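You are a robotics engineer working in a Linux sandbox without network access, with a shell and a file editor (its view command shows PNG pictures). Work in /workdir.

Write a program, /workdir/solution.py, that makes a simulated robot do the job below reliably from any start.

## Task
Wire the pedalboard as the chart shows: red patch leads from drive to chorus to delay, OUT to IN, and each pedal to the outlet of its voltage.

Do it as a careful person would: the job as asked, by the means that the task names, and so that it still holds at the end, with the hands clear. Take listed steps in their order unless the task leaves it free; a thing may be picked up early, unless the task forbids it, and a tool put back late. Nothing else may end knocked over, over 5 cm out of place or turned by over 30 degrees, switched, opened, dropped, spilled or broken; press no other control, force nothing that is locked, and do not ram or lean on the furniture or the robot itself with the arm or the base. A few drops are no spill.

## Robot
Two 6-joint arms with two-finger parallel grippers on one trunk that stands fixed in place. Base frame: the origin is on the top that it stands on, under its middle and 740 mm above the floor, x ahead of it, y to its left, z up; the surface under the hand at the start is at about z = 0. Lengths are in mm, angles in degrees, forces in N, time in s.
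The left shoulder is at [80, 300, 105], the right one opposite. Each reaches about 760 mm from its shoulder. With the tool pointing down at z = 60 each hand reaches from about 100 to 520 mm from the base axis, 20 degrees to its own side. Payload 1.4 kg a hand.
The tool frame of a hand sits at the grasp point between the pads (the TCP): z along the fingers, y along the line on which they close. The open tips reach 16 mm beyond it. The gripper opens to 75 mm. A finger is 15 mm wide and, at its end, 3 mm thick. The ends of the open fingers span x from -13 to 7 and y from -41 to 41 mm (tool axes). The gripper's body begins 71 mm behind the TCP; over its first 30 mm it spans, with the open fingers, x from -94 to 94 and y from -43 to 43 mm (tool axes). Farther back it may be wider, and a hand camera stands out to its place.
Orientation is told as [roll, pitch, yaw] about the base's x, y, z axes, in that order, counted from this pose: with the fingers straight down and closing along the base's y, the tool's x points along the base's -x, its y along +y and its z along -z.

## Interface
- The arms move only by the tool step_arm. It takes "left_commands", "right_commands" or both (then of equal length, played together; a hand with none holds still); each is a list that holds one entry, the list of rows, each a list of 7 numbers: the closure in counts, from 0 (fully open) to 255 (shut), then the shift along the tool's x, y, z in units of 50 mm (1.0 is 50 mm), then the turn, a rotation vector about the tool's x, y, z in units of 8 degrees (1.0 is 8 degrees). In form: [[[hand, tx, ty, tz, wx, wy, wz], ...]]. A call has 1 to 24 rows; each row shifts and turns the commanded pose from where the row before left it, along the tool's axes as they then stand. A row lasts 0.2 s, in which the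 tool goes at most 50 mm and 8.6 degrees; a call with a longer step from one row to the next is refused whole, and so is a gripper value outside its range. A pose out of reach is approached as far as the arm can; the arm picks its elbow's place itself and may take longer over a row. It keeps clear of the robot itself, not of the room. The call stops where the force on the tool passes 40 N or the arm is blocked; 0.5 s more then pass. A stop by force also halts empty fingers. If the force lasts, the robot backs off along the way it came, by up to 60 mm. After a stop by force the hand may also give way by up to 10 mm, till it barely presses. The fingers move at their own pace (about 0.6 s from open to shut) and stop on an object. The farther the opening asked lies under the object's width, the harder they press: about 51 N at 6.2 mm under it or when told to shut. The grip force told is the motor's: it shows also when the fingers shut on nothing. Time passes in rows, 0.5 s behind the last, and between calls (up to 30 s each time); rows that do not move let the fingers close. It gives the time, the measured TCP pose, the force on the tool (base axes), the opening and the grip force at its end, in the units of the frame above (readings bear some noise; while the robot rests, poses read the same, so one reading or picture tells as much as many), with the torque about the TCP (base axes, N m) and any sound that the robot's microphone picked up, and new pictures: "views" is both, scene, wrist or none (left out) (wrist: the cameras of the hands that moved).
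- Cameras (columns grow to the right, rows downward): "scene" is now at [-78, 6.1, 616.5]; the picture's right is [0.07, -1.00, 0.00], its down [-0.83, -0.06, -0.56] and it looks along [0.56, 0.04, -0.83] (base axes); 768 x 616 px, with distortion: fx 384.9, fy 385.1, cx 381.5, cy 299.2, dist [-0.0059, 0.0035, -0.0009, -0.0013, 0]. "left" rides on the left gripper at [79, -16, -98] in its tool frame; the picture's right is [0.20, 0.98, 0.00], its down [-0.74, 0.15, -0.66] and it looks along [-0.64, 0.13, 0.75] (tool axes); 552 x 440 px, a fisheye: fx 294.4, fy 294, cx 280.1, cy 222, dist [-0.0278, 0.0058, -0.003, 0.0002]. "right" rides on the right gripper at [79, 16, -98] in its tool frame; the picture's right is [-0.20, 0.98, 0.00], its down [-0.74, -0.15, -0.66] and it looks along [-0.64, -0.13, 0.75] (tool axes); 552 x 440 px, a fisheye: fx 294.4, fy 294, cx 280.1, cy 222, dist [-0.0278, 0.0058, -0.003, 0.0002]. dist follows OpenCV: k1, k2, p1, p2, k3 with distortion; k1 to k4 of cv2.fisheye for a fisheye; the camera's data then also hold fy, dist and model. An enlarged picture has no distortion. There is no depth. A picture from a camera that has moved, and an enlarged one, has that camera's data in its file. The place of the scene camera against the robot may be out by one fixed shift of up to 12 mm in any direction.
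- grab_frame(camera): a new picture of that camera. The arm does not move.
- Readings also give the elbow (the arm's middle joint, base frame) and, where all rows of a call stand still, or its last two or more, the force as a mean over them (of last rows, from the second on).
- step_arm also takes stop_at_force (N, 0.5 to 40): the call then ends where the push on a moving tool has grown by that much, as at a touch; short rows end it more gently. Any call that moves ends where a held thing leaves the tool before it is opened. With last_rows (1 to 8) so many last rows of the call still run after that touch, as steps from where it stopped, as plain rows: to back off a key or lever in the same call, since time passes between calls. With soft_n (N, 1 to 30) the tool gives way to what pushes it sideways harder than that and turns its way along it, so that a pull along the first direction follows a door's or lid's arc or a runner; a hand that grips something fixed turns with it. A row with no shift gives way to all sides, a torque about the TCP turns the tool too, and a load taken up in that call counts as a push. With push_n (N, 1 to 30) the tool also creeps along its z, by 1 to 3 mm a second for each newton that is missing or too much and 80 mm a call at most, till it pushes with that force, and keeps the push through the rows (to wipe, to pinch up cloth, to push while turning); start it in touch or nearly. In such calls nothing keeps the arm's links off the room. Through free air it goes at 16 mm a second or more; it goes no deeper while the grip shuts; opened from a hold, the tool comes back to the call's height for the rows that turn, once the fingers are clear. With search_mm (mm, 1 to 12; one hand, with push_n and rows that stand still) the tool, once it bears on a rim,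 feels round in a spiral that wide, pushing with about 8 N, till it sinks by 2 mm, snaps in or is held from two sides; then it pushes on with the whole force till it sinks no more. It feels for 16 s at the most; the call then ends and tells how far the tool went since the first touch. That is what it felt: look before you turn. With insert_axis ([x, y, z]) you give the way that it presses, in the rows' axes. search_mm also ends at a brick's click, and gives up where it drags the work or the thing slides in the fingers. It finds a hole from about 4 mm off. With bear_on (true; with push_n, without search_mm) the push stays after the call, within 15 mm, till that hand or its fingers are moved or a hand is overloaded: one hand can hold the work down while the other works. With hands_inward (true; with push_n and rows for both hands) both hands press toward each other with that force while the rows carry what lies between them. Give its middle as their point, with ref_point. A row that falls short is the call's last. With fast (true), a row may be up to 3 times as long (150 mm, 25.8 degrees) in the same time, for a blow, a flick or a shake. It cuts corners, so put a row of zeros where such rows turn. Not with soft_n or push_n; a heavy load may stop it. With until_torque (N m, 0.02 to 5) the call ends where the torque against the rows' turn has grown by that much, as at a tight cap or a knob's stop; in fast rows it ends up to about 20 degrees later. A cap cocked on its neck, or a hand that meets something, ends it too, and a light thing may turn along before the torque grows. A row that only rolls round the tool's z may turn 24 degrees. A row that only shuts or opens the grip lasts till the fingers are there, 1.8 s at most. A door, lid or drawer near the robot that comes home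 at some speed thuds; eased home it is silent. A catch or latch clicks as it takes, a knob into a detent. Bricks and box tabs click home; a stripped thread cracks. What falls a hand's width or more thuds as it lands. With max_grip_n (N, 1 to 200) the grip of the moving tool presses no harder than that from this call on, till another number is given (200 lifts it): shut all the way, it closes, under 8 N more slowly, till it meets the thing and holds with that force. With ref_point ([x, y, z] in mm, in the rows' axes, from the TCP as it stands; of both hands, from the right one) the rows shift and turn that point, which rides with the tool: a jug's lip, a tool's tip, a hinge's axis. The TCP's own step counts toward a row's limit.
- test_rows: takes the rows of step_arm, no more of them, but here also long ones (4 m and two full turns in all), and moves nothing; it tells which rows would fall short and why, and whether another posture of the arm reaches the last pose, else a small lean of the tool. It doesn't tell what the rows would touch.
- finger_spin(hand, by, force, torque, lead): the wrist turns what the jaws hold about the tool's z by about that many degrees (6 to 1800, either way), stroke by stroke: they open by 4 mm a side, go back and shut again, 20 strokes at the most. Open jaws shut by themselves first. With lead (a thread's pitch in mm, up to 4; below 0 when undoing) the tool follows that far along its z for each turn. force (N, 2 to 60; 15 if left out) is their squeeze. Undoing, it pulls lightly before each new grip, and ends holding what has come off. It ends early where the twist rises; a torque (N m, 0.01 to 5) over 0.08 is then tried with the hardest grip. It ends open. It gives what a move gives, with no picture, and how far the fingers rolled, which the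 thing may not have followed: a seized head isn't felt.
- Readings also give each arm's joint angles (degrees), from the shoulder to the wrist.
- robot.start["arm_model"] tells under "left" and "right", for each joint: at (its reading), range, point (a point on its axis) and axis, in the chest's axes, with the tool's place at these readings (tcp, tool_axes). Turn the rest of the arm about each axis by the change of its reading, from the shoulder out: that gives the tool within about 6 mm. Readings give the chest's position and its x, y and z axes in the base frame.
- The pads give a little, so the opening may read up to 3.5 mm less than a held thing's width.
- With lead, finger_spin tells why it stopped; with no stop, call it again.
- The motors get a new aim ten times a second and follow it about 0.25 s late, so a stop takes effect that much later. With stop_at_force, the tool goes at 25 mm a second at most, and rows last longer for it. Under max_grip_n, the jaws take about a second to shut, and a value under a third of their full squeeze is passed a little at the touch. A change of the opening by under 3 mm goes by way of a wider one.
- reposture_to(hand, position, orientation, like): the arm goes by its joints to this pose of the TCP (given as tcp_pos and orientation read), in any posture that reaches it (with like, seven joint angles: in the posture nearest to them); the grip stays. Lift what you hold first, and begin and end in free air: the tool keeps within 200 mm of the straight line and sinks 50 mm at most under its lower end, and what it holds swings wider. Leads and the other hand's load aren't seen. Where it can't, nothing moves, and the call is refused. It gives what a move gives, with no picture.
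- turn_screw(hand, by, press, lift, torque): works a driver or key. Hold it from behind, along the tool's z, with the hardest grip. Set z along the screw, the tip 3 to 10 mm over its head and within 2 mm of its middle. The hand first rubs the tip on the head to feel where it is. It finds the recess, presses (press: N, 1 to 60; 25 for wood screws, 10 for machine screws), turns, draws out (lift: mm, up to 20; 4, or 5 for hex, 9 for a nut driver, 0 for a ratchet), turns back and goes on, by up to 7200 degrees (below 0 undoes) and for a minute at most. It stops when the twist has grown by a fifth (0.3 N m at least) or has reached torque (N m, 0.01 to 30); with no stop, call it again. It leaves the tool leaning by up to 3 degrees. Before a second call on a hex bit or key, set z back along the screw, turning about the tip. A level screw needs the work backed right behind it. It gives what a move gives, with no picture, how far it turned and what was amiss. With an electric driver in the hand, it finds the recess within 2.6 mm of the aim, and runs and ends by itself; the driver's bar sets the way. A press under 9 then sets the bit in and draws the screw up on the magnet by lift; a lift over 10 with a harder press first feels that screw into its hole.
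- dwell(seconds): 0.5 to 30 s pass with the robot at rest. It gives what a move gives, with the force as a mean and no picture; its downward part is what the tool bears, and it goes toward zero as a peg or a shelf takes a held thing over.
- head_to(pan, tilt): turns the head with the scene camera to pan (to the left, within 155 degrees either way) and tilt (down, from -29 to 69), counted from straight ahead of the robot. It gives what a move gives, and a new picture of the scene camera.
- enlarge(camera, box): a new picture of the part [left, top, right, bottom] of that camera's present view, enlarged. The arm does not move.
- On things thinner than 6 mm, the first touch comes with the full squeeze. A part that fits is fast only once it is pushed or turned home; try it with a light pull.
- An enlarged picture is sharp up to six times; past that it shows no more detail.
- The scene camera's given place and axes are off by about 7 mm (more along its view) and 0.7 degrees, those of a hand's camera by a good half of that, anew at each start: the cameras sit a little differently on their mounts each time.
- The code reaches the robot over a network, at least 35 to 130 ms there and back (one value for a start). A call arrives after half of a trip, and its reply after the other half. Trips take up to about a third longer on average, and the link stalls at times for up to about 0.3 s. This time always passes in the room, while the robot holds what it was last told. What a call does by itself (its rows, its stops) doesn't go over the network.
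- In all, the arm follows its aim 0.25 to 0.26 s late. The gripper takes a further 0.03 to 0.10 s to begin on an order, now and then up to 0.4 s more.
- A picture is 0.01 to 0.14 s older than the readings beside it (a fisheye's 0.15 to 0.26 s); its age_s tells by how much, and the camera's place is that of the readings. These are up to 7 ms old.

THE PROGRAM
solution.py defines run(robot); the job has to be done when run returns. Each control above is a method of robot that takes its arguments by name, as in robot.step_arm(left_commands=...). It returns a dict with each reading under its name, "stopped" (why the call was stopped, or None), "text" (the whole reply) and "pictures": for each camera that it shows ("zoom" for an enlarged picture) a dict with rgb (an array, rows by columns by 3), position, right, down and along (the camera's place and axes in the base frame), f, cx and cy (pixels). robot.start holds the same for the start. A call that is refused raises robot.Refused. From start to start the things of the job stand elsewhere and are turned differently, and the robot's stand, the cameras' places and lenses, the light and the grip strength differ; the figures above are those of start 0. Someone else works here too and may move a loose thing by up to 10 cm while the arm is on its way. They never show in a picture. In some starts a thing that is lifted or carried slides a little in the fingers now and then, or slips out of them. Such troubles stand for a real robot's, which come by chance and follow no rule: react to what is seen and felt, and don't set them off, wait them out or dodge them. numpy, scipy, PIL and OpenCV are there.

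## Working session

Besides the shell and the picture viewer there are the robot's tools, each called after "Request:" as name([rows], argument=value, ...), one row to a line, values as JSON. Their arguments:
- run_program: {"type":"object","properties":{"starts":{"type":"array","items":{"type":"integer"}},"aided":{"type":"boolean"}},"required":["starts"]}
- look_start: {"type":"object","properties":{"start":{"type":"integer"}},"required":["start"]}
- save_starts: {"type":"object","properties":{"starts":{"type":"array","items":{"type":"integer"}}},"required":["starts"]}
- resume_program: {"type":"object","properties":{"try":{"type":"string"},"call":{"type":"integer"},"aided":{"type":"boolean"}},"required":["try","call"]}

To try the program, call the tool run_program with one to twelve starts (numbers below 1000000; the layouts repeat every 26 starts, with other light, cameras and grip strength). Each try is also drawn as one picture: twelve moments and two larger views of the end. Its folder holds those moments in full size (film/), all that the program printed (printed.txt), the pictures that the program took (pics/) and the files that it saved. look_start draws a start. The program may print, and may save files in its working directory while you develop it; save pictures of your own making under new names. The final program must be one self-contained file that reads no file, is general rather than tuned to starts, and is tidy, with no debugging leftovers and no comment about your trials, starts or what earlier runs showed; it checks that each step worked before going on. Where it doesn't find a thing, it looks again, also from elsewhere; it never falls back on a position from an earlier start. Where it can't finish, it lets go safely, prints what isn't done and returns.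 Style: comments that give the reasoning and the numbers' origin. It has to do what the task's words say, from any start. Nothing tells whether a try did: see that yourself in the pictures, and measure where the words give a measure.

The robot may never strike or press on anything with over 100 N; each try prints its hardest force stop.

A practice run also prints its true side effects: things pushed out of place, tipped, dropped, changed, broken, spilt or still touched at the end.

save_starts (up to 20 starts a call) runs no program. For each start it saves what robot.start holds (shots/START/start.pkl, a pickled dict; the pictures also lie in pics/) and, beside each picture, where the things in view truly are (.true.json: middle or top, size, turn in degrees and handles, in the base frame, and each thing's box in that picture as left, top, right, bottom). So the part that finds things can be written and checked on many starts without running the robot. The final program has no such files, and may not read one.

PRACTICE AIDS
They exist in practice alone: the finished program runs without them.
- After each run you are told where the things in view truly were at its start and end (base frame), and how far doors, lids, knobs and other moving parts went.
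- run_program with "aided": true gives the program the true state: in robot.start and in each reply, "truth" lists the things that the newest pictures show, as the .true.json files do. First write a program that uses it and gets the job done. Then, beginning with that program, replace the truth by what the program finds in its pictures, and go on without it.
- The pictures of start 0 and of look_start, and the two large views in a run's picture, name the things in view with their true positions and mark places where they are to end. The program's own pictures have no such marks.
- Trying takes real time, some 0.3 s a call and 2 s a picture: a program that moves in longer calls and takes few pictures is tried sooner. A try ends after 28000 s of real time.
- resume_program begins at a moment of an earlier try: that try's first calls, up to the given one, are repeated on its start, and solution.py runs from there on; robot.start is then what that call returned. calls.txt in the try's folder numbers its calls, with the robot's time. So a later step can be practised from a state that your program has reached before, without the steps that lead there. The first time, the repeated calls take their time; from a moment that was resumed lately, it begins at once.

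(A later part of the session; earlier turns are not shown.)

```bash
cd /workdir && cat src/30_arm.py src/40_plug.py
```

```text
# ---------------------------------------------------------------------------------------------
# The arms
# ---------------------------------------------------------------------------------------------
JOINTS = [0, 1, 3, 4, 5, 6]                       # the third of the seven readings is no joint
UPRIGHT = np.array([0, 0, 0, 0, 90, 0.0])
DOWN = np.diag([-1.0, 1.0, -1.0])                 # the tool's axes at orientation [0, 0, 0]
OPEN = 75.0
STIFFNESS = np.array([80, 80, 80, 10, 10, 10.0])  # N m per radian: read torque against the joints' lag
# Balls round the fingers, the gripper and its camera (x, y, z in tool axes, radius). With the
# shapes in Arm.room they are fitted to what test_rows tells of the robot's body, to within 10 mm.
HULL = np.array([(0, 0, -31, 39), (-47, 0, -88, 65), (85, 0, -99, 22.0)])


class Setback(Exception):
    """A step didn't work. The hand lets go safely, and the job goes on from a fresh look."""


def tool_pose(p, yaw=0.0, pitch=0.0, roll=0.0):
    """The tool heading along yaw, its fingers pitched that way, and rolled about that heading."""
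    return Pose(about(Z, yaw) @ about(X, roll) @ about(Y, -pitch) @ DOWN, p)


class Chain:
    """An arm's kinematics from robot.start["arm_model"], in the base frame: a swing about the
    upright, three pitch joints, and a wrist whose last two axes meet."""

    def __init__(self, start, side):
        model, chest = start["arm_model"][side], np.array(start["chest position"])
        self.rest, self.limits = np.array(model["at"])[JOINTS], np.array(model["range"])[JOINTS]
        self.points, self.axes = np.array(model["point"])[JOINTS] + chest, unit(np.array(model["axis"])[JOINTS])
        self.tool = Pose(np.array(model["tool_axes"]).T, model["tcp"] + chest)
        # Stretched upright, the arm lies in one plane with all axes along the base's. That rids
        # the model of its rounding, so that the closed solution below is exact.
        tool, axes, points = self.frames(UPRIGHT)
        points[:, 1] = tool.p[1] = points[0, 1]
        self.rest, self.axes, self.points, self.tool = UPRIGHT, np.round(axes), points, Pose(np.round(tool.R), tool.p)
        wrist = np.r_[points[5, :2], points[4, 2]]
        self.wrist = self.tool.inv()(wrist)
        self.links = np.diff([*points[:4], wrist], axis=0) @ [1, 0, 1j]          # as complex numbers in that plane
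        self.limits[2, 0] = np.angle(self.links[2] / self.links[1], deg=True) + 10      # never quite straight

    def frames(self, q):
        """The tool's pose, and each joint's axis and a point on it."""
        R, t, axes, points = np.eye(3), np.zeros(3), [], []
        for axis, point, step in zip(self.axes, self.points, turn(self.axes * (q - self.rest)[:, None])):
            axes.append(R @ axis)
            points.append(R @ point + t)
            t, R = t + R @ (point - step @ point), R @ step
        return Pose(R, t) @ self.tool, np.array(axes), np.array(points)

    def pose(self, q):
        return self.frames(q)[0]

    def solve(self, goal):
        """Joint angles for a pose, or for a stack of poses. Too far off, the arm points that way."""
        foot, upper, fore, hand = self.links
        x, y, z = np.moveaxis(goal.R @ self.wrist + goal.p - self.points[0], -1, 0)
        swing = np.arctan2(y, x)
        R = about(Z, -np.degrees(swing)) @ goal.R @ self.tool.R.T
        pitch = np.arctan2(R[..., 0, 2], R[..., 2, 2]) % (2 * np.pi)
        span = np.hypot(x, y) + 1j * z - foot - hand * np.exp(-1j * pitch)
        bend = (abs(span) ** 2 - abs(upper) ** 2 - abs(fore) ** 2) / (2 * abs(upper * fore))
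        elbow = np.arccos(np.clip(bend, -1, 1)) + np.angle(fore / upper)
        shoulder = np.angle((upper + fore * np.exp(-1j * elbow)) / span)
        q = np.stack([swing, shoulder, elbow, pitch - shoulder - elbow, -np.arcsin(R[..., 1, 2].clip(-1, 1)),
                      np.arctan2(R[..., 1, 0], R[..., 1, 1])], -1)
        return UPRIGHT + np.degrees(q) * self.axes.sum(1)

    def slack(self, q):
        """Degrees left to the nearest joint limit."""
        return np.minimum(q - self.limits[:, 0], self.limits[:, 1] - q).min(-1)


class Arm:
    """One arm, moved in the board's frame.

    The readings are those of the motors, so the true pose is modelled as the read joints plus an
    offset each, on a base that stands a little off; every sight of the board refines both.
    Friction lets each joint rest up to `lag` degrees behind its command, so commands lead by
    that much in the direction of travel."""

    def __init__(self, robot, side):
        self.robot, self.side, self.base, self.other = robot, side, Pose(), None
        self.chain = Chain(robot.start, side)
        self.lag = np.array([0.35, 0.82, 0.87, 0.6, 0.58, 0.5])        # both refined by every free move
        self.bias = np.array([0, -0.25, -0.08, -0.1, 0, 0])
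        self.errors = np.zeros(9)                 # six joint offsets, then the base's shift
        self.sights = []
        self.opening, self.holding, self.parked, self.adrift = OPEN, False, False, False
        self.take(robot.start)
        self.restart()
        self.lens = View(robot.start["pictures"][side])
        self.mount = self.read.inv() @ self.lens.told

    def restart(self):
        self.command, self.aim = self.read, self.q
        self.lead = self.load = self.trim = np.zeros(6)

    def take(self, reply):
        """Note a reply's readings. Joints come from the pose, which is told more finely."""
        get = lambda name: np.array(reply[f"{self.side}_{name}"], float)
        self.read = Pose(Rotation.from_euler("xyz", get("orientation"), degrees=True).as_matrix() @ DOWN,
                         get("tcp_pos"))
        self.q = self.chain.solve(self.read)
        self.gap, self.squeeze = float(get("finger_gap")), float(get("finger_force"))
        self.force = self.base.R @ get("force")
        self.reply = reply

    def pose_at(self, q, errors=None):
        errors = self.errors if errors is None else errors
        return self.base @ self.chain.pose(q + errors[:6]).shifted(errors[6:])

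    @property
    def pose(self):
        return self.pose_at(self.q)

    def joints_for(self, pose):
        """The readings at which the tool truly has this pose."""
        return self.chain.solve((self.base.inv() @ pose).shifted(-self.errors[6:])) - self.errors[:6]

    def room(self, pose):
        """How far the hand is from the head's post, the shoulders and the plinth."""
        tool = self.base.inv() @ pose
        x, y, z = np.moveaxis(HULL[:, :3] @ np.swapaxes(tool.R, -1, -2) + tool.p[..., None, :], -1, 0)
        shoulder = np.hypot(np.hypot(x - 76, np.abs(y) - 300), np.maximum(z - 104, 0))
        return (np.min([np.hypot(x, y) - 21, shoulder - 56, np.maximum(x - 91, z - 62)], 0) - HULL[:, 3]).min(-1)

    def slack(self, pose):
        """Degrees left to the nearest joint limit; room to the robot's body counts in the same way."""
        return np.minimum(self.chain.slack(self.joints_for(pose)), self.room(pose) / 2 + 6)

    def clears(self, tools):
        """Does the robot find no fault with going through these poses, from above the first?"""
        goals = [self.command] + [self.chain.pose(self.joints_for(tool)) for tool in (tools[0].shifted(50 * Z), *tools)]
        steps = [a.inv() @ b for a, b in zip(goals, goals[1:])]
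        rows = [[0, *map(float, step.p / 50), *map(float, turn_of(step.R) / 8)] for step in steps]
        text = self.robot.test_rows(**{self.side + "_commands": [rows]})["text"]
        if "fall short" in text: print("   test", text)
        return "robot's body" not in text

    def learn(self, camera):
        """Refit the errors to all true camera poses seen so far (each good to 1 mm, 0.4 degrees)."""
        self.sights.append((self.q, self.base.inv() @ camera))
        self.refit()

    def refit(self):
        prior = np.array([1, 1, 1, 2, 2, 3, 12, 12, 3.0])

        def misses(errors):
            return np.concatenate([(self.pose_at(q, errors) @ self.mount).minus(self.base @ seen)
                                   / [1, 1, 1, 0.4, 0.4, 0.4] for q, seen in self.sights] + [errors / prior])
        self.errors = least_squares(misses, self.errors, loss="soft_l1", max_nfev=8).x

    def rows_to(self, goal):
        """Rows that take the command to a base-frame pose, within a row's 50 mm and 8.6 degrees."""
        step = self.command.inv() @ goal
        spin = turn_of(step.R)
        n = int(max(1, np.ceil(np.linalg.norm(step.p) / 49), np.ceil(np.linalg.norm(spin) / 8.5)))
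        self.command = goal
        return [[self.closure(), *(turn(spin * k / n).T @ step.p / n / 50), *(spin / n / 8)] for k in range(n)]

    def closure(self):
        return round(255 * (1 - self.opening / OPEN))

    def still(self, n):
        return [[self.closure(), 0, 0, 0, 0, 0, 0]] * n

    def play(self, rows):
        """Run rows, 24 to a call. Returns why the arm stopped early, or None."""
        self.heard = ""
        for k in range(0, len(rows), 24):
            part = [[float(x) for x in row] for row in rows[k:k + 24]]
            reply = self.robot.step_arm(**{self.side + "_commands": [part]})
            self.take(reply)
            self.heard += str(reply.get("heard", ""))
            if reply["stopped"]:
                for arm in (self, self.other):    # a stop leaves both commands about where the arms are
                    arm.take(reply)
                    arm.restart()
                self.adrift = True
                return reply["stopped"]
            if "out of reach" in reply["text"]:
                print("   short:", [l for l in reply["text"].split("\n") if "out of reach" in l])
                self.reset_command()
                return "out of reach"
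        return None

    def reset_command(self):
        """Rows add up, so a stop or a row that fell short leaves the command off by an unknown
        amount, which grows with the way travelled. Set it anew, to where the arm is."""
        position, orientation, joints = (self.reply[f"{self.side}_{name}"]
                                         for name in ("tcp_pos", "orientation", "joint angles"))
        self.restart()
        try:
            self.take(self.robot.reposture_to(hand=self.side, position=position, orientation=orientation, like=joints))
            self.adrift = False
        except self.robot.Refused as e:
            print("   refused", e)
            self.adrift = True

    def give(self, q, force, point):
        """How far (degrees) the soft joints give when the tool pushes with `force` at `point`."""
        pose, axes, points = self.chain.frames(q)
        return np.degrees(np.cross(axes, pose(point) - points) @ (self.base.R.T @ force) / 1000 / STIFFNESS)

    def rows_through(self, *goals, speed=35.0, push=None):
        """Rows through poses in straight lines, at `speed` mm a row.
        push: a force and its point (tool axes) that the tool is to exert at the end."""
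        path = [self.aim]
        if np.linalg.norm(goals[-1].p - self.pose_at(self.aim).p) > 50:
            self.trim = np.zeros(6)
        least = min(14, self.room(self.pose_at(self.aim)), self.room(goals[-1])) - 1

        def kept_off(pose):                       # the way bends round the robot's body, which is behind it
            return next((p for p in (pose.shifted(d * X) for d in range(0, 150, 3)) if self.room(p) > least), pose)

        for goal in map(kept_off, goals):
            q0, p0 = path[-1], self.pose_at(path[-1]).p
            q1 = self.joints_for(goal)
            if self.chain.slack(q1) < 0:
                raise Setback(f"the {self.side} arm can't reach")
            n = int(max(1, np.ceil(np.linalg.norm(goal.p - p0) / speed), np.ceil(np.abs(q1 - q0).max() / 7)))
            for t in np.arange(1, n + 1) / n:     # turning as the joints would keeps within their limits
                blend = q0 + t * (q1 - q0)
                q = self.joints_for(kept_off(Pose(self.pose_at(blend).R, p0 + t * (goal.p - p0))))
                path.append(blend if self.chain.slack(q) < 1 else q)
        load = np.zeros(6) if push is None else self.give(path[-1], *push)
        path += [path[-1]] * int(np.abs(load - self.load).max() / 4 + 2 - len(path))
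        rows = []
        for before, q, part in zip(path, path[1:], np.linspace(self.load, load, len(path))[1:]):
            self.lead = np.where(np.abs(q - before) > 0.04, np.sign(q - before), self.lead)
            command = np.clip(q + part + self.lead * self.lag + self.bias + self.trim, *(self.chain.limits + [0.7, -0.7]).T)
            rows += self.rows_to(self.chain.pose(command))
        self.aim, self.load, self.parked = path[-1], load, False
        return rows

    def move(self, *goals, speed=35.0, rest=1, free=True):
        """Go through poses and rest for some rows. Where a free move ends tells of the friction."""
        first = self.q
        stopped = self.play(self.rows_through(*goals, speed=speed) + self.still(rest))
        if free and rest and not stopped:
            miss = ((self.aim - first) * self.lead > 0.5) * np.clip(self.aim - self.q, -0.3, 0.3)
            self.lag += 0.15 * miss * self.lead
            self.bias += 0.25 * miss
        return stopped

    def creep(self, goal, speed=12.0):
        """A short move that starts from where the joints have really come to rest. The friction is
        the same a few millimetres on, so this ends much nearer its goal than a long move does."""
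        lag = self.chain.solve(self.command) - self.q - self.load
        self.aim, self.trim = self.q, np.clip(lag - self.lead * self.lag - self.bias, -1.5, 1.5)
        return self.move(goal, speed=speed, free=False)

    def grip(self, opening):
        self.opening = opening
        self.play(self.still(2))

    def park(self):
        """Up and back over the arm's own base, where it hides nothing from the scene camera."""
        if not self.parked:
            out = 1 if self.side == "left" else -1
            self.move(self.base @ tool_pose([310, 330 * out, 260], 7 * out, 35), speed=48, rest=0)
            self.parked = True
        if self.adrift:
            self.reset_command()

    def view(self):
        """The hand camera's picture, with the pose that the arm's model gives it."""
        view = View(self.robot.grab_frame(camera=self.side)["pictures"][self.side])
        view.pose = self.pose @ self.mount
        return view

    def zoom(self, points):
        """An enlarged picture of these points, with the pose that the arm's model gives it."""
        self.lens.pose = self.pose @ self.mount
        px = self.lens.pixels(points)
        return enlarged(self.robot, self.side, self.lens, (px.min(0) + px.max(0)) / 2, max(110, np.ptp(px, axis=0).max() + 50))


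# ---------------------------------------------------------------------------------------------
# Plugs as the hand cameras see them. A plug's pose has its origin at the tip, and x pointing
# the way it goes in. Sizes in mm, measured in enlarged pictures.
# ---------------------------------------------------------------------------------------------
class Kind:
    def __init__(self, name, pin, pin_radius, body, radius, boot_radii, cable_radius, cable, home, grips, forces):
        self.name, self.pin, self.body, self.radius, self.cable_radius = name, pin, body, radius, cable_radius
        self.back, self.length = pin + body, pin + body + 10.0
        self.home = home                          # how deep its tip goes into a socket
        self.grips, self.forces = grips, forces
        self.cable = cable                        # its length between the boots
        # radius against distance from the tip: chamfered pin, body, rubber boot
        self.profile = np.array([(0, pin_radius - 1.3), (1.8, pin_radius), (pin, pin_radius), (pin + 0.2, radius),
                                 (self.back - 0.3, radius), (self.back, boot_radii[0]),
                                 (self.length, boot_radii[1]), (self.length + 0.1, cable_radius)])

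    def radius_at(self, s):
        return np.interp(s, *self.profile.T, left=0)


PATCH = Kind("patch", 30.0, 3.1, 34.0, 6.85, (4.1, 3.15), 2.3, 268.0, 30.0, (56, 60, 54), (12, 14, 16))
BARREL = Kind("power", 10.0, 2.7, 26.0, 5.4, (3.3, 2.4), 1.7, 520.0, 10.0, (37, 39, 35), (10, 12, 14))
CORNER = np.array([6.0, 0.0, 16.0])               # between the fingertips' corners on the camera's side (tool axes)


def plug_pose(tip, yaw):
    return Pose(about(Z, yaw), tip)


def heading(v):
    return np.degrees(np.arctan2(v[1], v[0]))


def outline(kind, eye):
    """The plug's edges as seen from `eye` (in the plug's axes): points, tangents, and weights."""
    u = unit(eye * [0, 1, 1])
    v = np.cross(X, u)
    ring = lambda a: np.cos(a) * u + np.sin(a) * v
    edges = []
    for (s0, r0), (s1, r1) in zip(kind.profile, kind.profile[1:]):
        for s in np.arange(s0 + 0.8, s1, 2.0):    # the flanks
            r = r0 + (r1 - r0) * (s - s0) / (s1 - s0)
            for side in (-1, 1):
                edges.append((*(r * ring(side * np.arccos(min(r / (eye @ u), 1))) - s * X), *X, 0.6))
    behind = eye[0] < -kind.length
    for k, arc, weight in ((1, 0, 1.2), (3, 0, 1.0), (4, np.pi, 1.0), (5, 0, 0.7), (6, 0, 0.5)):
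        s, r = kind.profile[k]                    # the rims: of each the half that shows as an edge
        for a in arc + (0 if behind else np.pi) + np.linspace(-1.3, 1.3, 13):
            edges.append((*(r * ring(a) - s * X), *ring(a + np.pi / 2), weight))
    edges = np.array(edges)
    ray = edges[:, None, :3] + unit(eye - edges[:, :3])[:, None] * np.arange(0.5, 40, 0.5)[:, None]
    shows = (np.linalg.norm(ray[..., 1:], axis=-1) > kind.radius_at(-ray[..., 0]) - 0.15).all(1)
    return edges[shows, :3], edges[shows, 3:6], edges[shows, 6]


def behind_fingers(points, eye, gap):
    """Which points (tool axes) the fingers hide: each is a wedge that widens away from its tip."""
    ray = points[:, None] + unit(eye - points)[:, None] * np.arange(1, 70, 1.0)[:, None]
    x, y, up = ray[..., 0], np.abs(ray[..., 1]) - gap / 2, CORNER[2] - ray[..., 2]
    return ((up > 0) & (y > 0) & (y < 3 + 0.4 * up) & (x < CORNER[0] + 0.3 * up) & (x > -1 - 0.75 * up)).any(1)


def edge_maps(rgb, px_per_mm):
    """Strength of edges in eight directions, from 0 to 1; brightness and its changes count little."""
    image = cv2.GaussianBlur(np.log(rgb + 12), (0, 0), max(0.8, 0.12 * px_per_mm))
    gx, gy = (cv2.Sobel(image, cv2.CV_32F, *d) * px_per_mm / 8 for d in ((1, 0), (0, 1)))
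    xx, yy, xy = (gx * gx).mean(-1), (gy * gy).mean(-1), (gx * gy).mean(-1)
    maps = []
    for a in np.arange(8) * np.pi / 8:
        c, s = np.cos(a), np.sin(a)
        across = np.sqrt(np.maximum(xx * c * c + 2 * xy * c * s + yy * s * s, 0))
        along = np.sqrt(np.maximum(xx * s * s - 2 * xy * c * s + yy * c * c, 0))
        g = np.maximum(across - along, 0)
        maps.append(g / (g + 0.3))
    return np.array(maps, np.float32)


def fit_plug(view, kind, guess, sigma, tool, gap):
    """The plug's pose that lays its outline on the picture's edges, searched around a guess.
    sigma: the guess's spread along the plug's x, y, z (mm) and in rise and heading (degrees).
    Returns the pose and the mean edge strength along the outline."""
    px_per_mm = view.f / np.linalg.norm(guess.p - view.pose.p)
    sharp = edge_maps(view.rgb, px_per_mm)
    widened = {mm: np.array([cv2.GaussianBlur(cv2.dilate(m, np.ones((2 * round(mm * px_per_mm / 2) + 1,) * 2)),
                                              (0, 0), mm * px_per_mm / 2) for m in sharp]) for mm in (2.4, 1.0, 0.4)}
    pivot = -(kind.pin + kind.body / 2) * X
    rng, sigma = np.random.default_rng(0), np.array(sigma, float)

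    def placed(d):
        R = turn(np.c_[np.zeros(len(d)), -d[:, 3], d[:, 4]])
        return guess.R @ R, guess(pivot + d[:, :3] - R @ pivot)

    def search(mean, cov, maps, count, rounds):
        R, p = placed(mean[None])
        pose = Pose(R[0], p[0])
        points, tangents, weight = outline(kind, pose.inv()(view.pose.p))
        weight = weight * ~behind_fingers((tool.inv() @ pose)(points), tool.inv()(view.pose.p), gap)
        way = view.pixels(pose(points + 0.1 * tangents)) - view.pixels(pose(points))
        bins = np.rint(np.arctan2(way[:, 0], -way[:, 1]) / (np.pi / 8)).astype(int) % 8
        for _ in range(rounds):
            d = rng.multivariate_normal(mean, cov, count)
            R, p = placed(d)
            px = view.pixels(points @ R.transpose(0, 2, 1) + p[:, None])
            ok = view.inside(px)
            u, v = np.moveaxis(np.rint(px * ok[..., None]).astype(int), -1, 0)
            strength = (maps[bins, v, u] * ok) @ weight / max(weight.sum(), 1)
            score = strength - 0.004 * ((d / sigma) ** 2).sum(1)
            order = np.argsort(-score)[:25]
            mean, cov = d[order].mean(0), 1.5 * np.cov(d[order].T) + np.diag((0.015 * sigma) ** 2)
        return score[order[0]], strength[order[0]], mean, cov

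    results = []
    for slide in (0, -1, 1, -2, 2):               # rims can be taken for one another, so start at several places
        mean, cov = slide * 0.8 * sigma * [1, 0, 0, 0, 0], np.diag((sigma * [0.5, 1, 1, 1, 1]) ** 2)
        for maps, count, rounds in ((widened[2.4], 700, 2 * (sigma[1] > 2)), (widened[1.0], 700, 3), (widened[0.4], 300, 3), (sharp, 200, 5)):
            if rounds:
                score, strength, mean, cov = search(mean, cov, maps, count, rounds)
        results.append((score, strength, mean))
    _, strength, mean = max(results, key=lambda r: r[0])
    R, p = placed(mean[None])
    return Pose(R[0], p[0]), strength


def fingertip_shift(view, gap):
    """How far the fingertips show from where they should be, in a picture whose pose is in tool
    axes; their known distance gives the depth. None if they aren't seen against a plain ground."""
    tips = []
    for side in (-1, 1):
        centre = CORNER + side * (gap / 2 + 1.5) * Y      # a tip is 3 mm thick
        out = unit(np.cross(Y, centre - view.pose.p))
        points = grid(centre, Y, out * np.sign(out[2]), 11, 11, 0.1)
        image = np.nan_to_num(view.sample(points).max(-1))
        dark = image < (np.percentile(image[:30], 5) + np.median(image[-80:])) / 2
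        labels = cv2.connectedComponents(dark.astype(np.uint8))[1]
        if not dark[0].any():
            return None
        rows, cols = np.nonzero(labels == np.bincount(labels[0][dark[0]]).argmax())
        end = cols[(rows > rows.max() - 12) & (rows < rows.max() - 4)]
        if rows.max() > len(image) - 5 or not len(end) or np.ptp(end) > 45:
            return None
        tips.append(points[rows.max(), 0] + 0.1 * end.mean() * Y)
    span = tips[1] - tips[0]
    shift = view.pose.p + (np.mean(tips, 0) - view.pose.p) * (gap + 3) / np.linalg.norm(span) - CORNER
    return shift if np.hypot(span[0], span[2]) < 2 and np.linalg.norm(shift) < 14 else None
```

```bash
cd /workdir && cat src/50_table.py
```

```text
# ---------------------------------------------------------------------------------------------
# The table from above: where plugs lie, and which cable joins which
# ---------------------------------------------------------------------------------------------
TABLE = grid([-30, -60, 4.0], Y, X, 500, 310, 1.0)        # all that the arms reach, at a cable's top
LINK = 5.0                                        # mm between the points of a traced cable
UNTRACED = 14.0                                   # the cost of no trace at all; clear ones cost 2 to 6
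CERTAIN = 14.0                                    # log odds that nothing is taken to be surer than


def turn_between(a, b):
    return np.abs((a - b + 180) % 360 - 180)


def apart(points, others):
    """Each point's distance to the nearest of the others."""
    return np.linalg.norm(points[:, None] - others, axis=-1).min(1)


def ramp(value, none, full):
    return np.clip((value - none) / (full - none), 0, 1)


def disc(size):
    return cv2.getStructuringElement(cv2.MORPH_ELLIPSE, (size, size))


def cells(points):
    """Row and column of points in a map of TABLE."""
    at = np.rint(np.asarray(points)[..., :2] - TABLE[0, 0, :2]).astype(int)
    return at[..., 0].clip(0, TABLE.shape[0] - 1), at[..., 1].clip(0, TABLE.shape[1] - 1)


def paint(image, points, width, value):
    cv2.polylines(image, [np.stack(cells(points)[::-1], -1)], False, value, int(width))


def way_of(yaw):
    a = np.radians(yaw)
    return np.stack([np.cos(a), np.sin(a)], -1)


class Lying:
    """A plug on the table, or a stack of them: the middle of its body, its heading, and how well it matched."""

    def __init__(self, kind, middle, yaw, score=1.0):
        self.kind, self.middle, self.yaw, self.score = kind, np.array(middle, float)[..., :2], yaw, score

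    def at(self, s):
        """The point of its axis that lies s mm behind the tip."""
        return self.middle + (self.kind.pin + self.kind.body / 2 - np.asarray(s))[..., None] * way_of(self.yaw)

    @property
    def pose(self):
        return plug_pose(self.at(0) @ [X, Y] + self.kind.radius * Z, self.yaw)


# What a plug looks like from above. Each test names a map, a range behind the tip, some distances
# from the axis (mm), whether the map is high (1) or low (0) there, and how much of the match is
# lost where the worse and the better side fail it. A power plug is known by its outline if it lies
# alone, or by its bright pin, which shows unless it points away from the camera.
BLACK_BODY = [("solid", (12, 34), (0, 2, 3.8), 1, 1, 0), ("solid", (12, 16), (3.5,), 1, 0.5, 0),
              ("solid", (30, 34), (3.5,), 1, 0.4, 0), ("black", (38, 54), (0,), 1, 0.6, 0),
              ("hidden", (12, 34), (0,), 0, 1, 0)]
LOOKS = {
    BARREL: [BLACK_BODY + [("solid", (-8, 2), (0, 3), 0, 0.7, 0), ("solid", (-2, 4), (5.5,), 0, 0.3, 0.3),
                           ("solid", (12, 34), (9,), 0, 0.3, 0.4), ("solid", (41, 51), (6,), 0, 0.3, 0.3)],
             BLACK_BODY + [("metal", (3, 7), (0,), 1, 0.7, 0), ("solid", (1, 7), (0,), 0, 0.6, 0),
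                           ("metal", (1, 7), (7,), 0, 0.1, 0.6), ("solid", (12, 34), (8,), 0, 0.04, 0.2),
                           ("solid", (39, 49), (5.5,), 0, 0.04, 0.1), ("solid", (1, 7), (5,), 0, 0.04, 0.1)]],
    PATCH: [[("red", (66, 84), (0, 1.5), 1, 0.6, 0), ("red", (66, 72), (2.7,), 1, 0.4, 0),
             ("red", (66, 80), (6.5,), 0, 0.15, 0.3), ("red", (4, 60), (0, 3), 0, 1, 0), ("solid", (34, 60), (0, 3), 0, 0.6, 0),
             ("hidden", (20, 60), (0,), 0, 0.6, 0), ("edge", (32, 62), (7,), 1, 0.3, 0.4),
             ("edge", (2, 28), (3.1,), 1, 0.3, 0.4)]]}


class Overhead:
    """Maps of the table's plane, put together from pictures; the earlier ones are the sharper."""

    def __init__(self, views):
        rgb = np.zeros(TABLE.shape, np.float32)
        for view in views[::-1]:
            part = view.sample(TABLE)
            rgb = np.where(np.isnan(part), rgb, part)
        self.rgb = rgb = rgb + 3
        # The bare table is what has the prevailing hue. All else is judged against its local colour.
        tint = np.log(cv2.blur(rgb, (3, 3)) / np.median(rgb[rgb[..., 0] > 3][::7], 0))
        bare = ((np.ptp(tint, axis=-1) < 0.3) & (np.abs(tint[..., 0]) < 0.6)).astype(np.float32)
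        table = ((cv2.blur(rgb * bare[..., None], (61, 61)) + 0.01 * rgb[bare > 0][::7].mean(0))
                 / (cv2.blur(bare, (61, 61))[..., None] + 0.01))
        ratio, hue = rgb / table, np.array([2, 0, -1], np.float32)
        warmth = (rgb @ hue) / (table @ hue)      # about 0.15 on black, grey highlights included, and 0.6 in shadows
        self.maps = {"black": ramp(warmth, 0.62, 0.42),
                     "solid": cv2.morphologyEx(ramp(warmth, 0.5, 0.32), cv2.MORPH_CLOSE, disc(3)),
                     "metal": cv2.dilate(ramp(ratio[..., 2], 0.6, 0.95) * ramp(ratio[..., 2] / ratio[..., 0], 1.05, 1.3), disc(3)),
                     "red": ramp(ratio[..., 0] / ratio[..., 1], 1.45, 1.95) * (ratio[..., 0] > 0.25),
                     "hidden": cv2.dilate(cv2.erode(1 - bare, disc(39)), disc(55)) * (1 - bare)}    # board, robot, unseen
        self.eye = views[0].pose.p
        corners = self.shows_at(np.array(list(itertools.product(*np.transpose(BOARD)))))
        self.board = cv2.fillConvexPoly(0 * bare, cv2.convexHull(np.stack(cells(corners)[::-1], -1)), 1) > 0
        self.maps["hidden"][self.board] = 1
        shade = cv2.GaussianBlur(np.log(rgb.mean(-1)), (0, 0), 0.6)
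        self.slope = np.dstack(np.gradient(shade))
        self.claimed = np.zeros_like(bare)        # cables that are accounted for

    def shows_at(self, points):
        """Where points above the table show in the maps."""
        return self.eye + (points - self.eye) * (self.eye[2] - TABLE[0, 0, 2]) / (self.eye[2] - points[..., 2:])

    def match(self, kind, middles, yaws):
        """How well plugs with these middles and headings agree with the maps, from 0 to 1."""
        ahead, aside = way_of(yaws)[:, None], way_of(yaws + 90)[:, None]

        def passes(name, span, offsets, high, worse, better):
            s, t = (a.reshape(-1, 1) for a in np.meshgrid(np.arange(span[0], span[1] + 1, 2.0), offsets))
            axis = middles[:, None] + (kind.pin + kind.body / 2 - s) * ahead
            at = cells([axis + t * aside, axis - t * aside])
            if name == "edge":
                value = np.abs((self.slope[at] * aside).sum(-1))
                value = np.minimum((value / (value + 0.04)).mean(-1) / 0.75, 1)
            else:
                value = self.maps[name][at].mean(-1)
            return 1 - np.array([better, worse]) @ np.sort(np.abs(high - value), 0)
        return np.max([np.prod([passes(*test) for test in look], 0) for look in LOOKS[kind]], 0)

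    def plugs(self, kind, least=0.5):
        """All that looks like a plug of this kind."""
        free = self.maps["hidden"] == 0
        if kind is BARREL:                        # its body is thicker than a cable
            seeds = (cv2.erode(self.maps["solid"], disc(7)) > 0.5) & free
        else:                                     # its boot is red, 22 mm behind the body's middle
            seeds = (cv2.erode(self.maps["red"], disc(3)) > 0.5) & free
        seeds = TABLE[::2, ::2, :2][seeds[::2, ::2]]
        if not len(seeds):
            return []
        yaws = np.tile(np.arange(-180, 180, 8.0), len(seeds))
        middles = np.repeat(seeds, 45, 0) + (kind is PATCH) * 22 * way_of(yaws)
        scores = np.concatenate([self.match(kind, middles[k:k + 20000], yaws[k:k + 20000])
                                 for k in range(0, len(yaws), 20000)])
        rng, found = np.random.default_rng(0), []
        while scores.max() > least - 0.25 and len(found) < 14:
            best = np.r_[middles[scores.argmax()], yaws[scores.argmax()]]
            scores[np.linalg.norm(middles - best[:2], axis=1) < 9] = 0
            for spread in (1.0, 0.6, 0.4):
                tries = best + spread * rng.normal(0, [2, 2, 4], (300, 3))
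                fit = self.match(kind, tries[:, :2], tries[:, 2])
                best = tries[np.argsort(-fit)[:12]].mean(0)
            lean = (self.shows_at(np.r_[best[:2], kind.radius]) - best)[:2]       # its axis is above a cable's top
            found.append(Lying(kind, best[:2] - lean, best[2], fit.max()))
        return [plug for plug in found if plug.score > least]

    def traces(self, kind, start, ends):
        """Follow the cable from one plug's boot by a beam search. For each of the other plugs: the
        cost of the best smooth line of a cable's length that ends there, and that line. Last comes
        the best line with no set end, as far as the cable shows."""
        cable = np.minimum(cv2.GaussianBlur(self.maps["red" if kind is PATCH else "black"], (0, 0), 1.0) / 0.85, 1)
        missing = np.where(self.maps["hidden"] > 0, 0.45 - 0.2 * cable, np.maximum(1 - cable, 0.25 * self.claimed))
        bends = np.array([-24, -17, -11, -6, -2.5, 0, 2.5, 6, 11, 17, 24])
        offsets = np.repeat(np.arange(-2, 3.0), 5)[:, None] * way_of(start.yaw + 90)
        at, yaw = start.at(kind.length) + offsets, start.yaw + 180 + np.tile(np.arange(-10, 11.0, 5), 5)
        bend, cost, history = np.zeros(25), np.zeros(25), [(at, np.zeros(25, int))]

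        def line_to(index, steps):
            line = []
            for points, parents in history[steps::-1]:
                line.append(points[index])
                index = parents[index]
            return np.array(line[::-1])

        results = [(np.inf, None)] * len(ends)
        for n in range(1, int(1.15 * kind.cable / LINK)):
            parent, change = np.repeat(np.arange(len(at)), len(bends)), np.tile(bends, len(at))
            yaw = yaw[parent] + change
            stride = LINK * way_of(yaw)
            at = at[parent] + stride
            cost = (cost[parent] + (missing[cells(at)] + missing[cells(at - stride / 2)]) / 2
                    + (change / 40) ** 2 + ((change - bend[parent]) / 40) ** 2)
            order = np.argsort(cost)
            state = np.rint(np.c_[at / 2, yaw % 360 / 8][order]) @ [1e6, 1e3, 1]
            keep = order[np.sort(np.unique(state, return_index=True)[1])[:700]]
            at, yaw, bend, cost = at[keep], yaw[keep], change[keep], cost[keep]
            history.append((at, parent[keep]))
            short = abs(n * LINK / kind.cable - 1)
            for k, end in enumerate(ends if short < 0.2 else []):
                total = (cost + (np.linalg.norm(at - end.at(kind.length), axis=1) / 4) ** 2
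                         + (turn_between(yaw, end.yaw) / 25) ** 2 + (short / 0.06) ** 2)
                if total.min() < results[k][0]:
                    results[k] = total.min(), line_to(total.argmin(), n)
        line = line_to(0, int(0.95 * kind.cable / LINK))
        shown = np.cumsum(0.2 - missing[cells(line)])
        return results + [(np.inf, line[:shown.argmax() + 1])]


class End:
    """One plug of a lead: in a socket, or else where it was last seen lying."""

    def __init__(self, kind):
        self.kind, self.mate, self.socket, self.seen, self.cable = kind, None, None, None, None
        self.places = []                          # where it lay, or should have got to
        self.stirred = self.laid = False          # since then, has its lead been touched? Was it laid there by hand?
        self.handled = 0                          # when it was last moved: what was moved later lies on top
        self.sureness = 0.0                       # log odds that its mate is the right one
        self.home = False                         # is it known to sit all the way in its socket?
        self.tried = []                           # the moves made with it so far

    def unplug(self):
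        self.places, self.stirred = [Lying(self.kind, SOCKETS[self.socket] - 70 * X, 0.0)], True
        self.socket, self.home, self.cable = None, False, None


def distinct(plugs):
    """The best first; of two that share a body or a boot, only the better."""
    kept = []
    for plug in sorted(plugs, key=lambda p: -p.score):
        own = plug.at(np.linspace(plug.kind.pin + 6, plug.kind.length, 9))
        if all(np.sort(apart(own, p.at(np.arange(0, p.kind.length + 20, 2.0))))[2] > 5.5 for p in kept):
            kept.append(plug)
    return kept


def pairings(ends):
    """All ways to pair these off."""
    if not ends:
        return [frozenset()]
    return [rest | {frozenset((ends[0], mate))} for mate in ends[1:]
            for rest in pairings([end for end in ends[1:] if end is not mate])]


def unlike(end, plug):
    """How much speaks against a plug in sight being this end. Costs are in units of log odds, here
    from how far plugs stray: left alone mostly under 4 mm, laid by hand 10 to 30, else up to 100."""
    cost = 25 * max(0.88 - plug.score, 0)
    if end.places:
        moved = min(np.linalg.norm(plug.middle - p.middle) + turn_between(plug.yaw, p.yaw) / 4 for p in end.places)
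        cost += min(moved / 4, 1.5 if end.stirred else 5) + moved / (12 if end.laid else 60)
    return cost


def against_cable(found, traced):
    """What speaks against two plugs being mates, from the costs of the traces between them; the
    last row is for a plug out of sight. A trace says little, since it can change cables where they
    cross, and get lost in a curl. At a pinch, the two plugs of a lead lie close."""
    joined = np.pad(np.minimum(np.minimum(traced, traced.T), UNTRACED), (0, 1), constant_values=UNTRACED)
    for (i, a), (j, b) in itertools.permutations(enumerate(found), 2):
        joined[i, j] += min(np.linalg.norm(a.middle - b.middle) / 30, 3.5)
    return 0.45 * joined


def share_out(free, anchors, found, joined, beliefs):
    """Which of the found plugs is which free end (-1: not in sight), and which ends are mates.
    All ways are tried. joined: what speaks against a cable between two plugs, the anchors last.
    beliefs: what spoke against each pairing so far; it is brought up to date. Thus plugs that
    can't be told apart in a heap leave their pairing open, till a cable shows clearly."""
    ends = free + anchors
    ways = np.array([way + tuple(range(len(found), len(found) + len(anchors)))
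                     for way in itertools.product(range(-1, len(found)), repeat=len(free))
                     if len(set(way) - {-1}) == len(way) - way.count(-1)])
    column = dict(zip(ends, ways.T))
    own = sum(np.array([unlike(end, plug) for plug in found] + [10.0])[column[end]] for end in free)
    known = {pairing: min([cost for old, cost in beliefs.items() if pairing <= old], default=CERTAIN * bool(beliefs))
             for pairing in pairings(ends) if not any(pair <= set(anchors) for pair in pairing)}
    costs = {pairing: own + cost + sum(joined[column[a], column[b]] for a, b in pairing) for pairing, cost in known.items()}
    likeliest = min(costs, key=lambda pairing: costs[pairing].min())
    best, least = ways[costs[likeliest].argmin()], costs[likeliest].min()
    beliefs.clear()
    for row in np.flatnonzero((np.sort(ways) == np.sort(best)).all(1)):       # the same plugs under other names
        name = {ends[i]: ends[j] for i, j in zip(np.argsort(ways[row], kind="stable"), np.argsort(best, kind="stable"))}
        for pairing, cost in costs.items():
            renamed = frozenset(frozenset(map(name.get, pair)) for pair in pairing)
            beliefs[renamed] = min(beliefs.get(renamed, CERTAIN), cost[row] - least)
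    for pair in likeliest:
        for end, mate in itertools.permutations(pair):
            end.mate = mate
            end.sureness = min([cost for pairing, cost in beliefs.items() if pair not in pairing], default=CERTAIN)
    return dict(zip(ends, best))


def identify(overhead, ends, plugged, beliefs, closer=()):
    """Tell which of the plugs in sight is which end, by where the ends were before, and which are
    mates, by their cables. `plugged` maps the ends that are in sockets to how they show from above.
    closer: maps from the hand cameras, which may show more plugs."""
    kind, free = ends[0].kind, [end for end in ends if end not in plugged]
    found = [p for p in distinct([p for maps in (overhead, *closer) for p in maps.plugs(kind)])
             if all(np.linalg.norm(p.middle - q.middle) > 14 or turn_between(p.yaw, q.yaw) > 20
                    for q in plugged.values())][:len(free) + 2]
    for end, mate in itertools.combinations(plugged, 2):      # the cables of finished connections lead to no loose plug
        if end.mate is mate:
            cost, line = overhead.traces(kind, plugged[end], [plugged[mate]])[0]
            if cost < 20:
                paint(overhead.claimed, line, 4, 1)
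    anchors = [end.mate for end in free if end.mate in plugged]
    starts = found + [plugged[end] for end in anchors]
    traces = [overhead.traces(kind, start, starts) for start in starts]
    joined = np.array([[t[0] for t in row[:-1]] for row in traces]).reshape(len(starts), len(starts))
    index = share_out(free, anchors, found, against_cable(found, joined), beliefs)
    for end, i in index.items():
        j = index[end.mate]
        end.seen, end.cable = starts[i] if i >= 0 else None, None
        if i >= 0:
            end.places, end.stirred, end.laid = [end.seen], False, False
            options = [(UNTRACED, traces[i][-1][1], 1)] + [(*traces[i][j], 1), (*traces[j][i], -1)] * int(j >= 0)
            _, line, way = min(options, key=lambda option: option[0])
            end.cable = line[::way]
```

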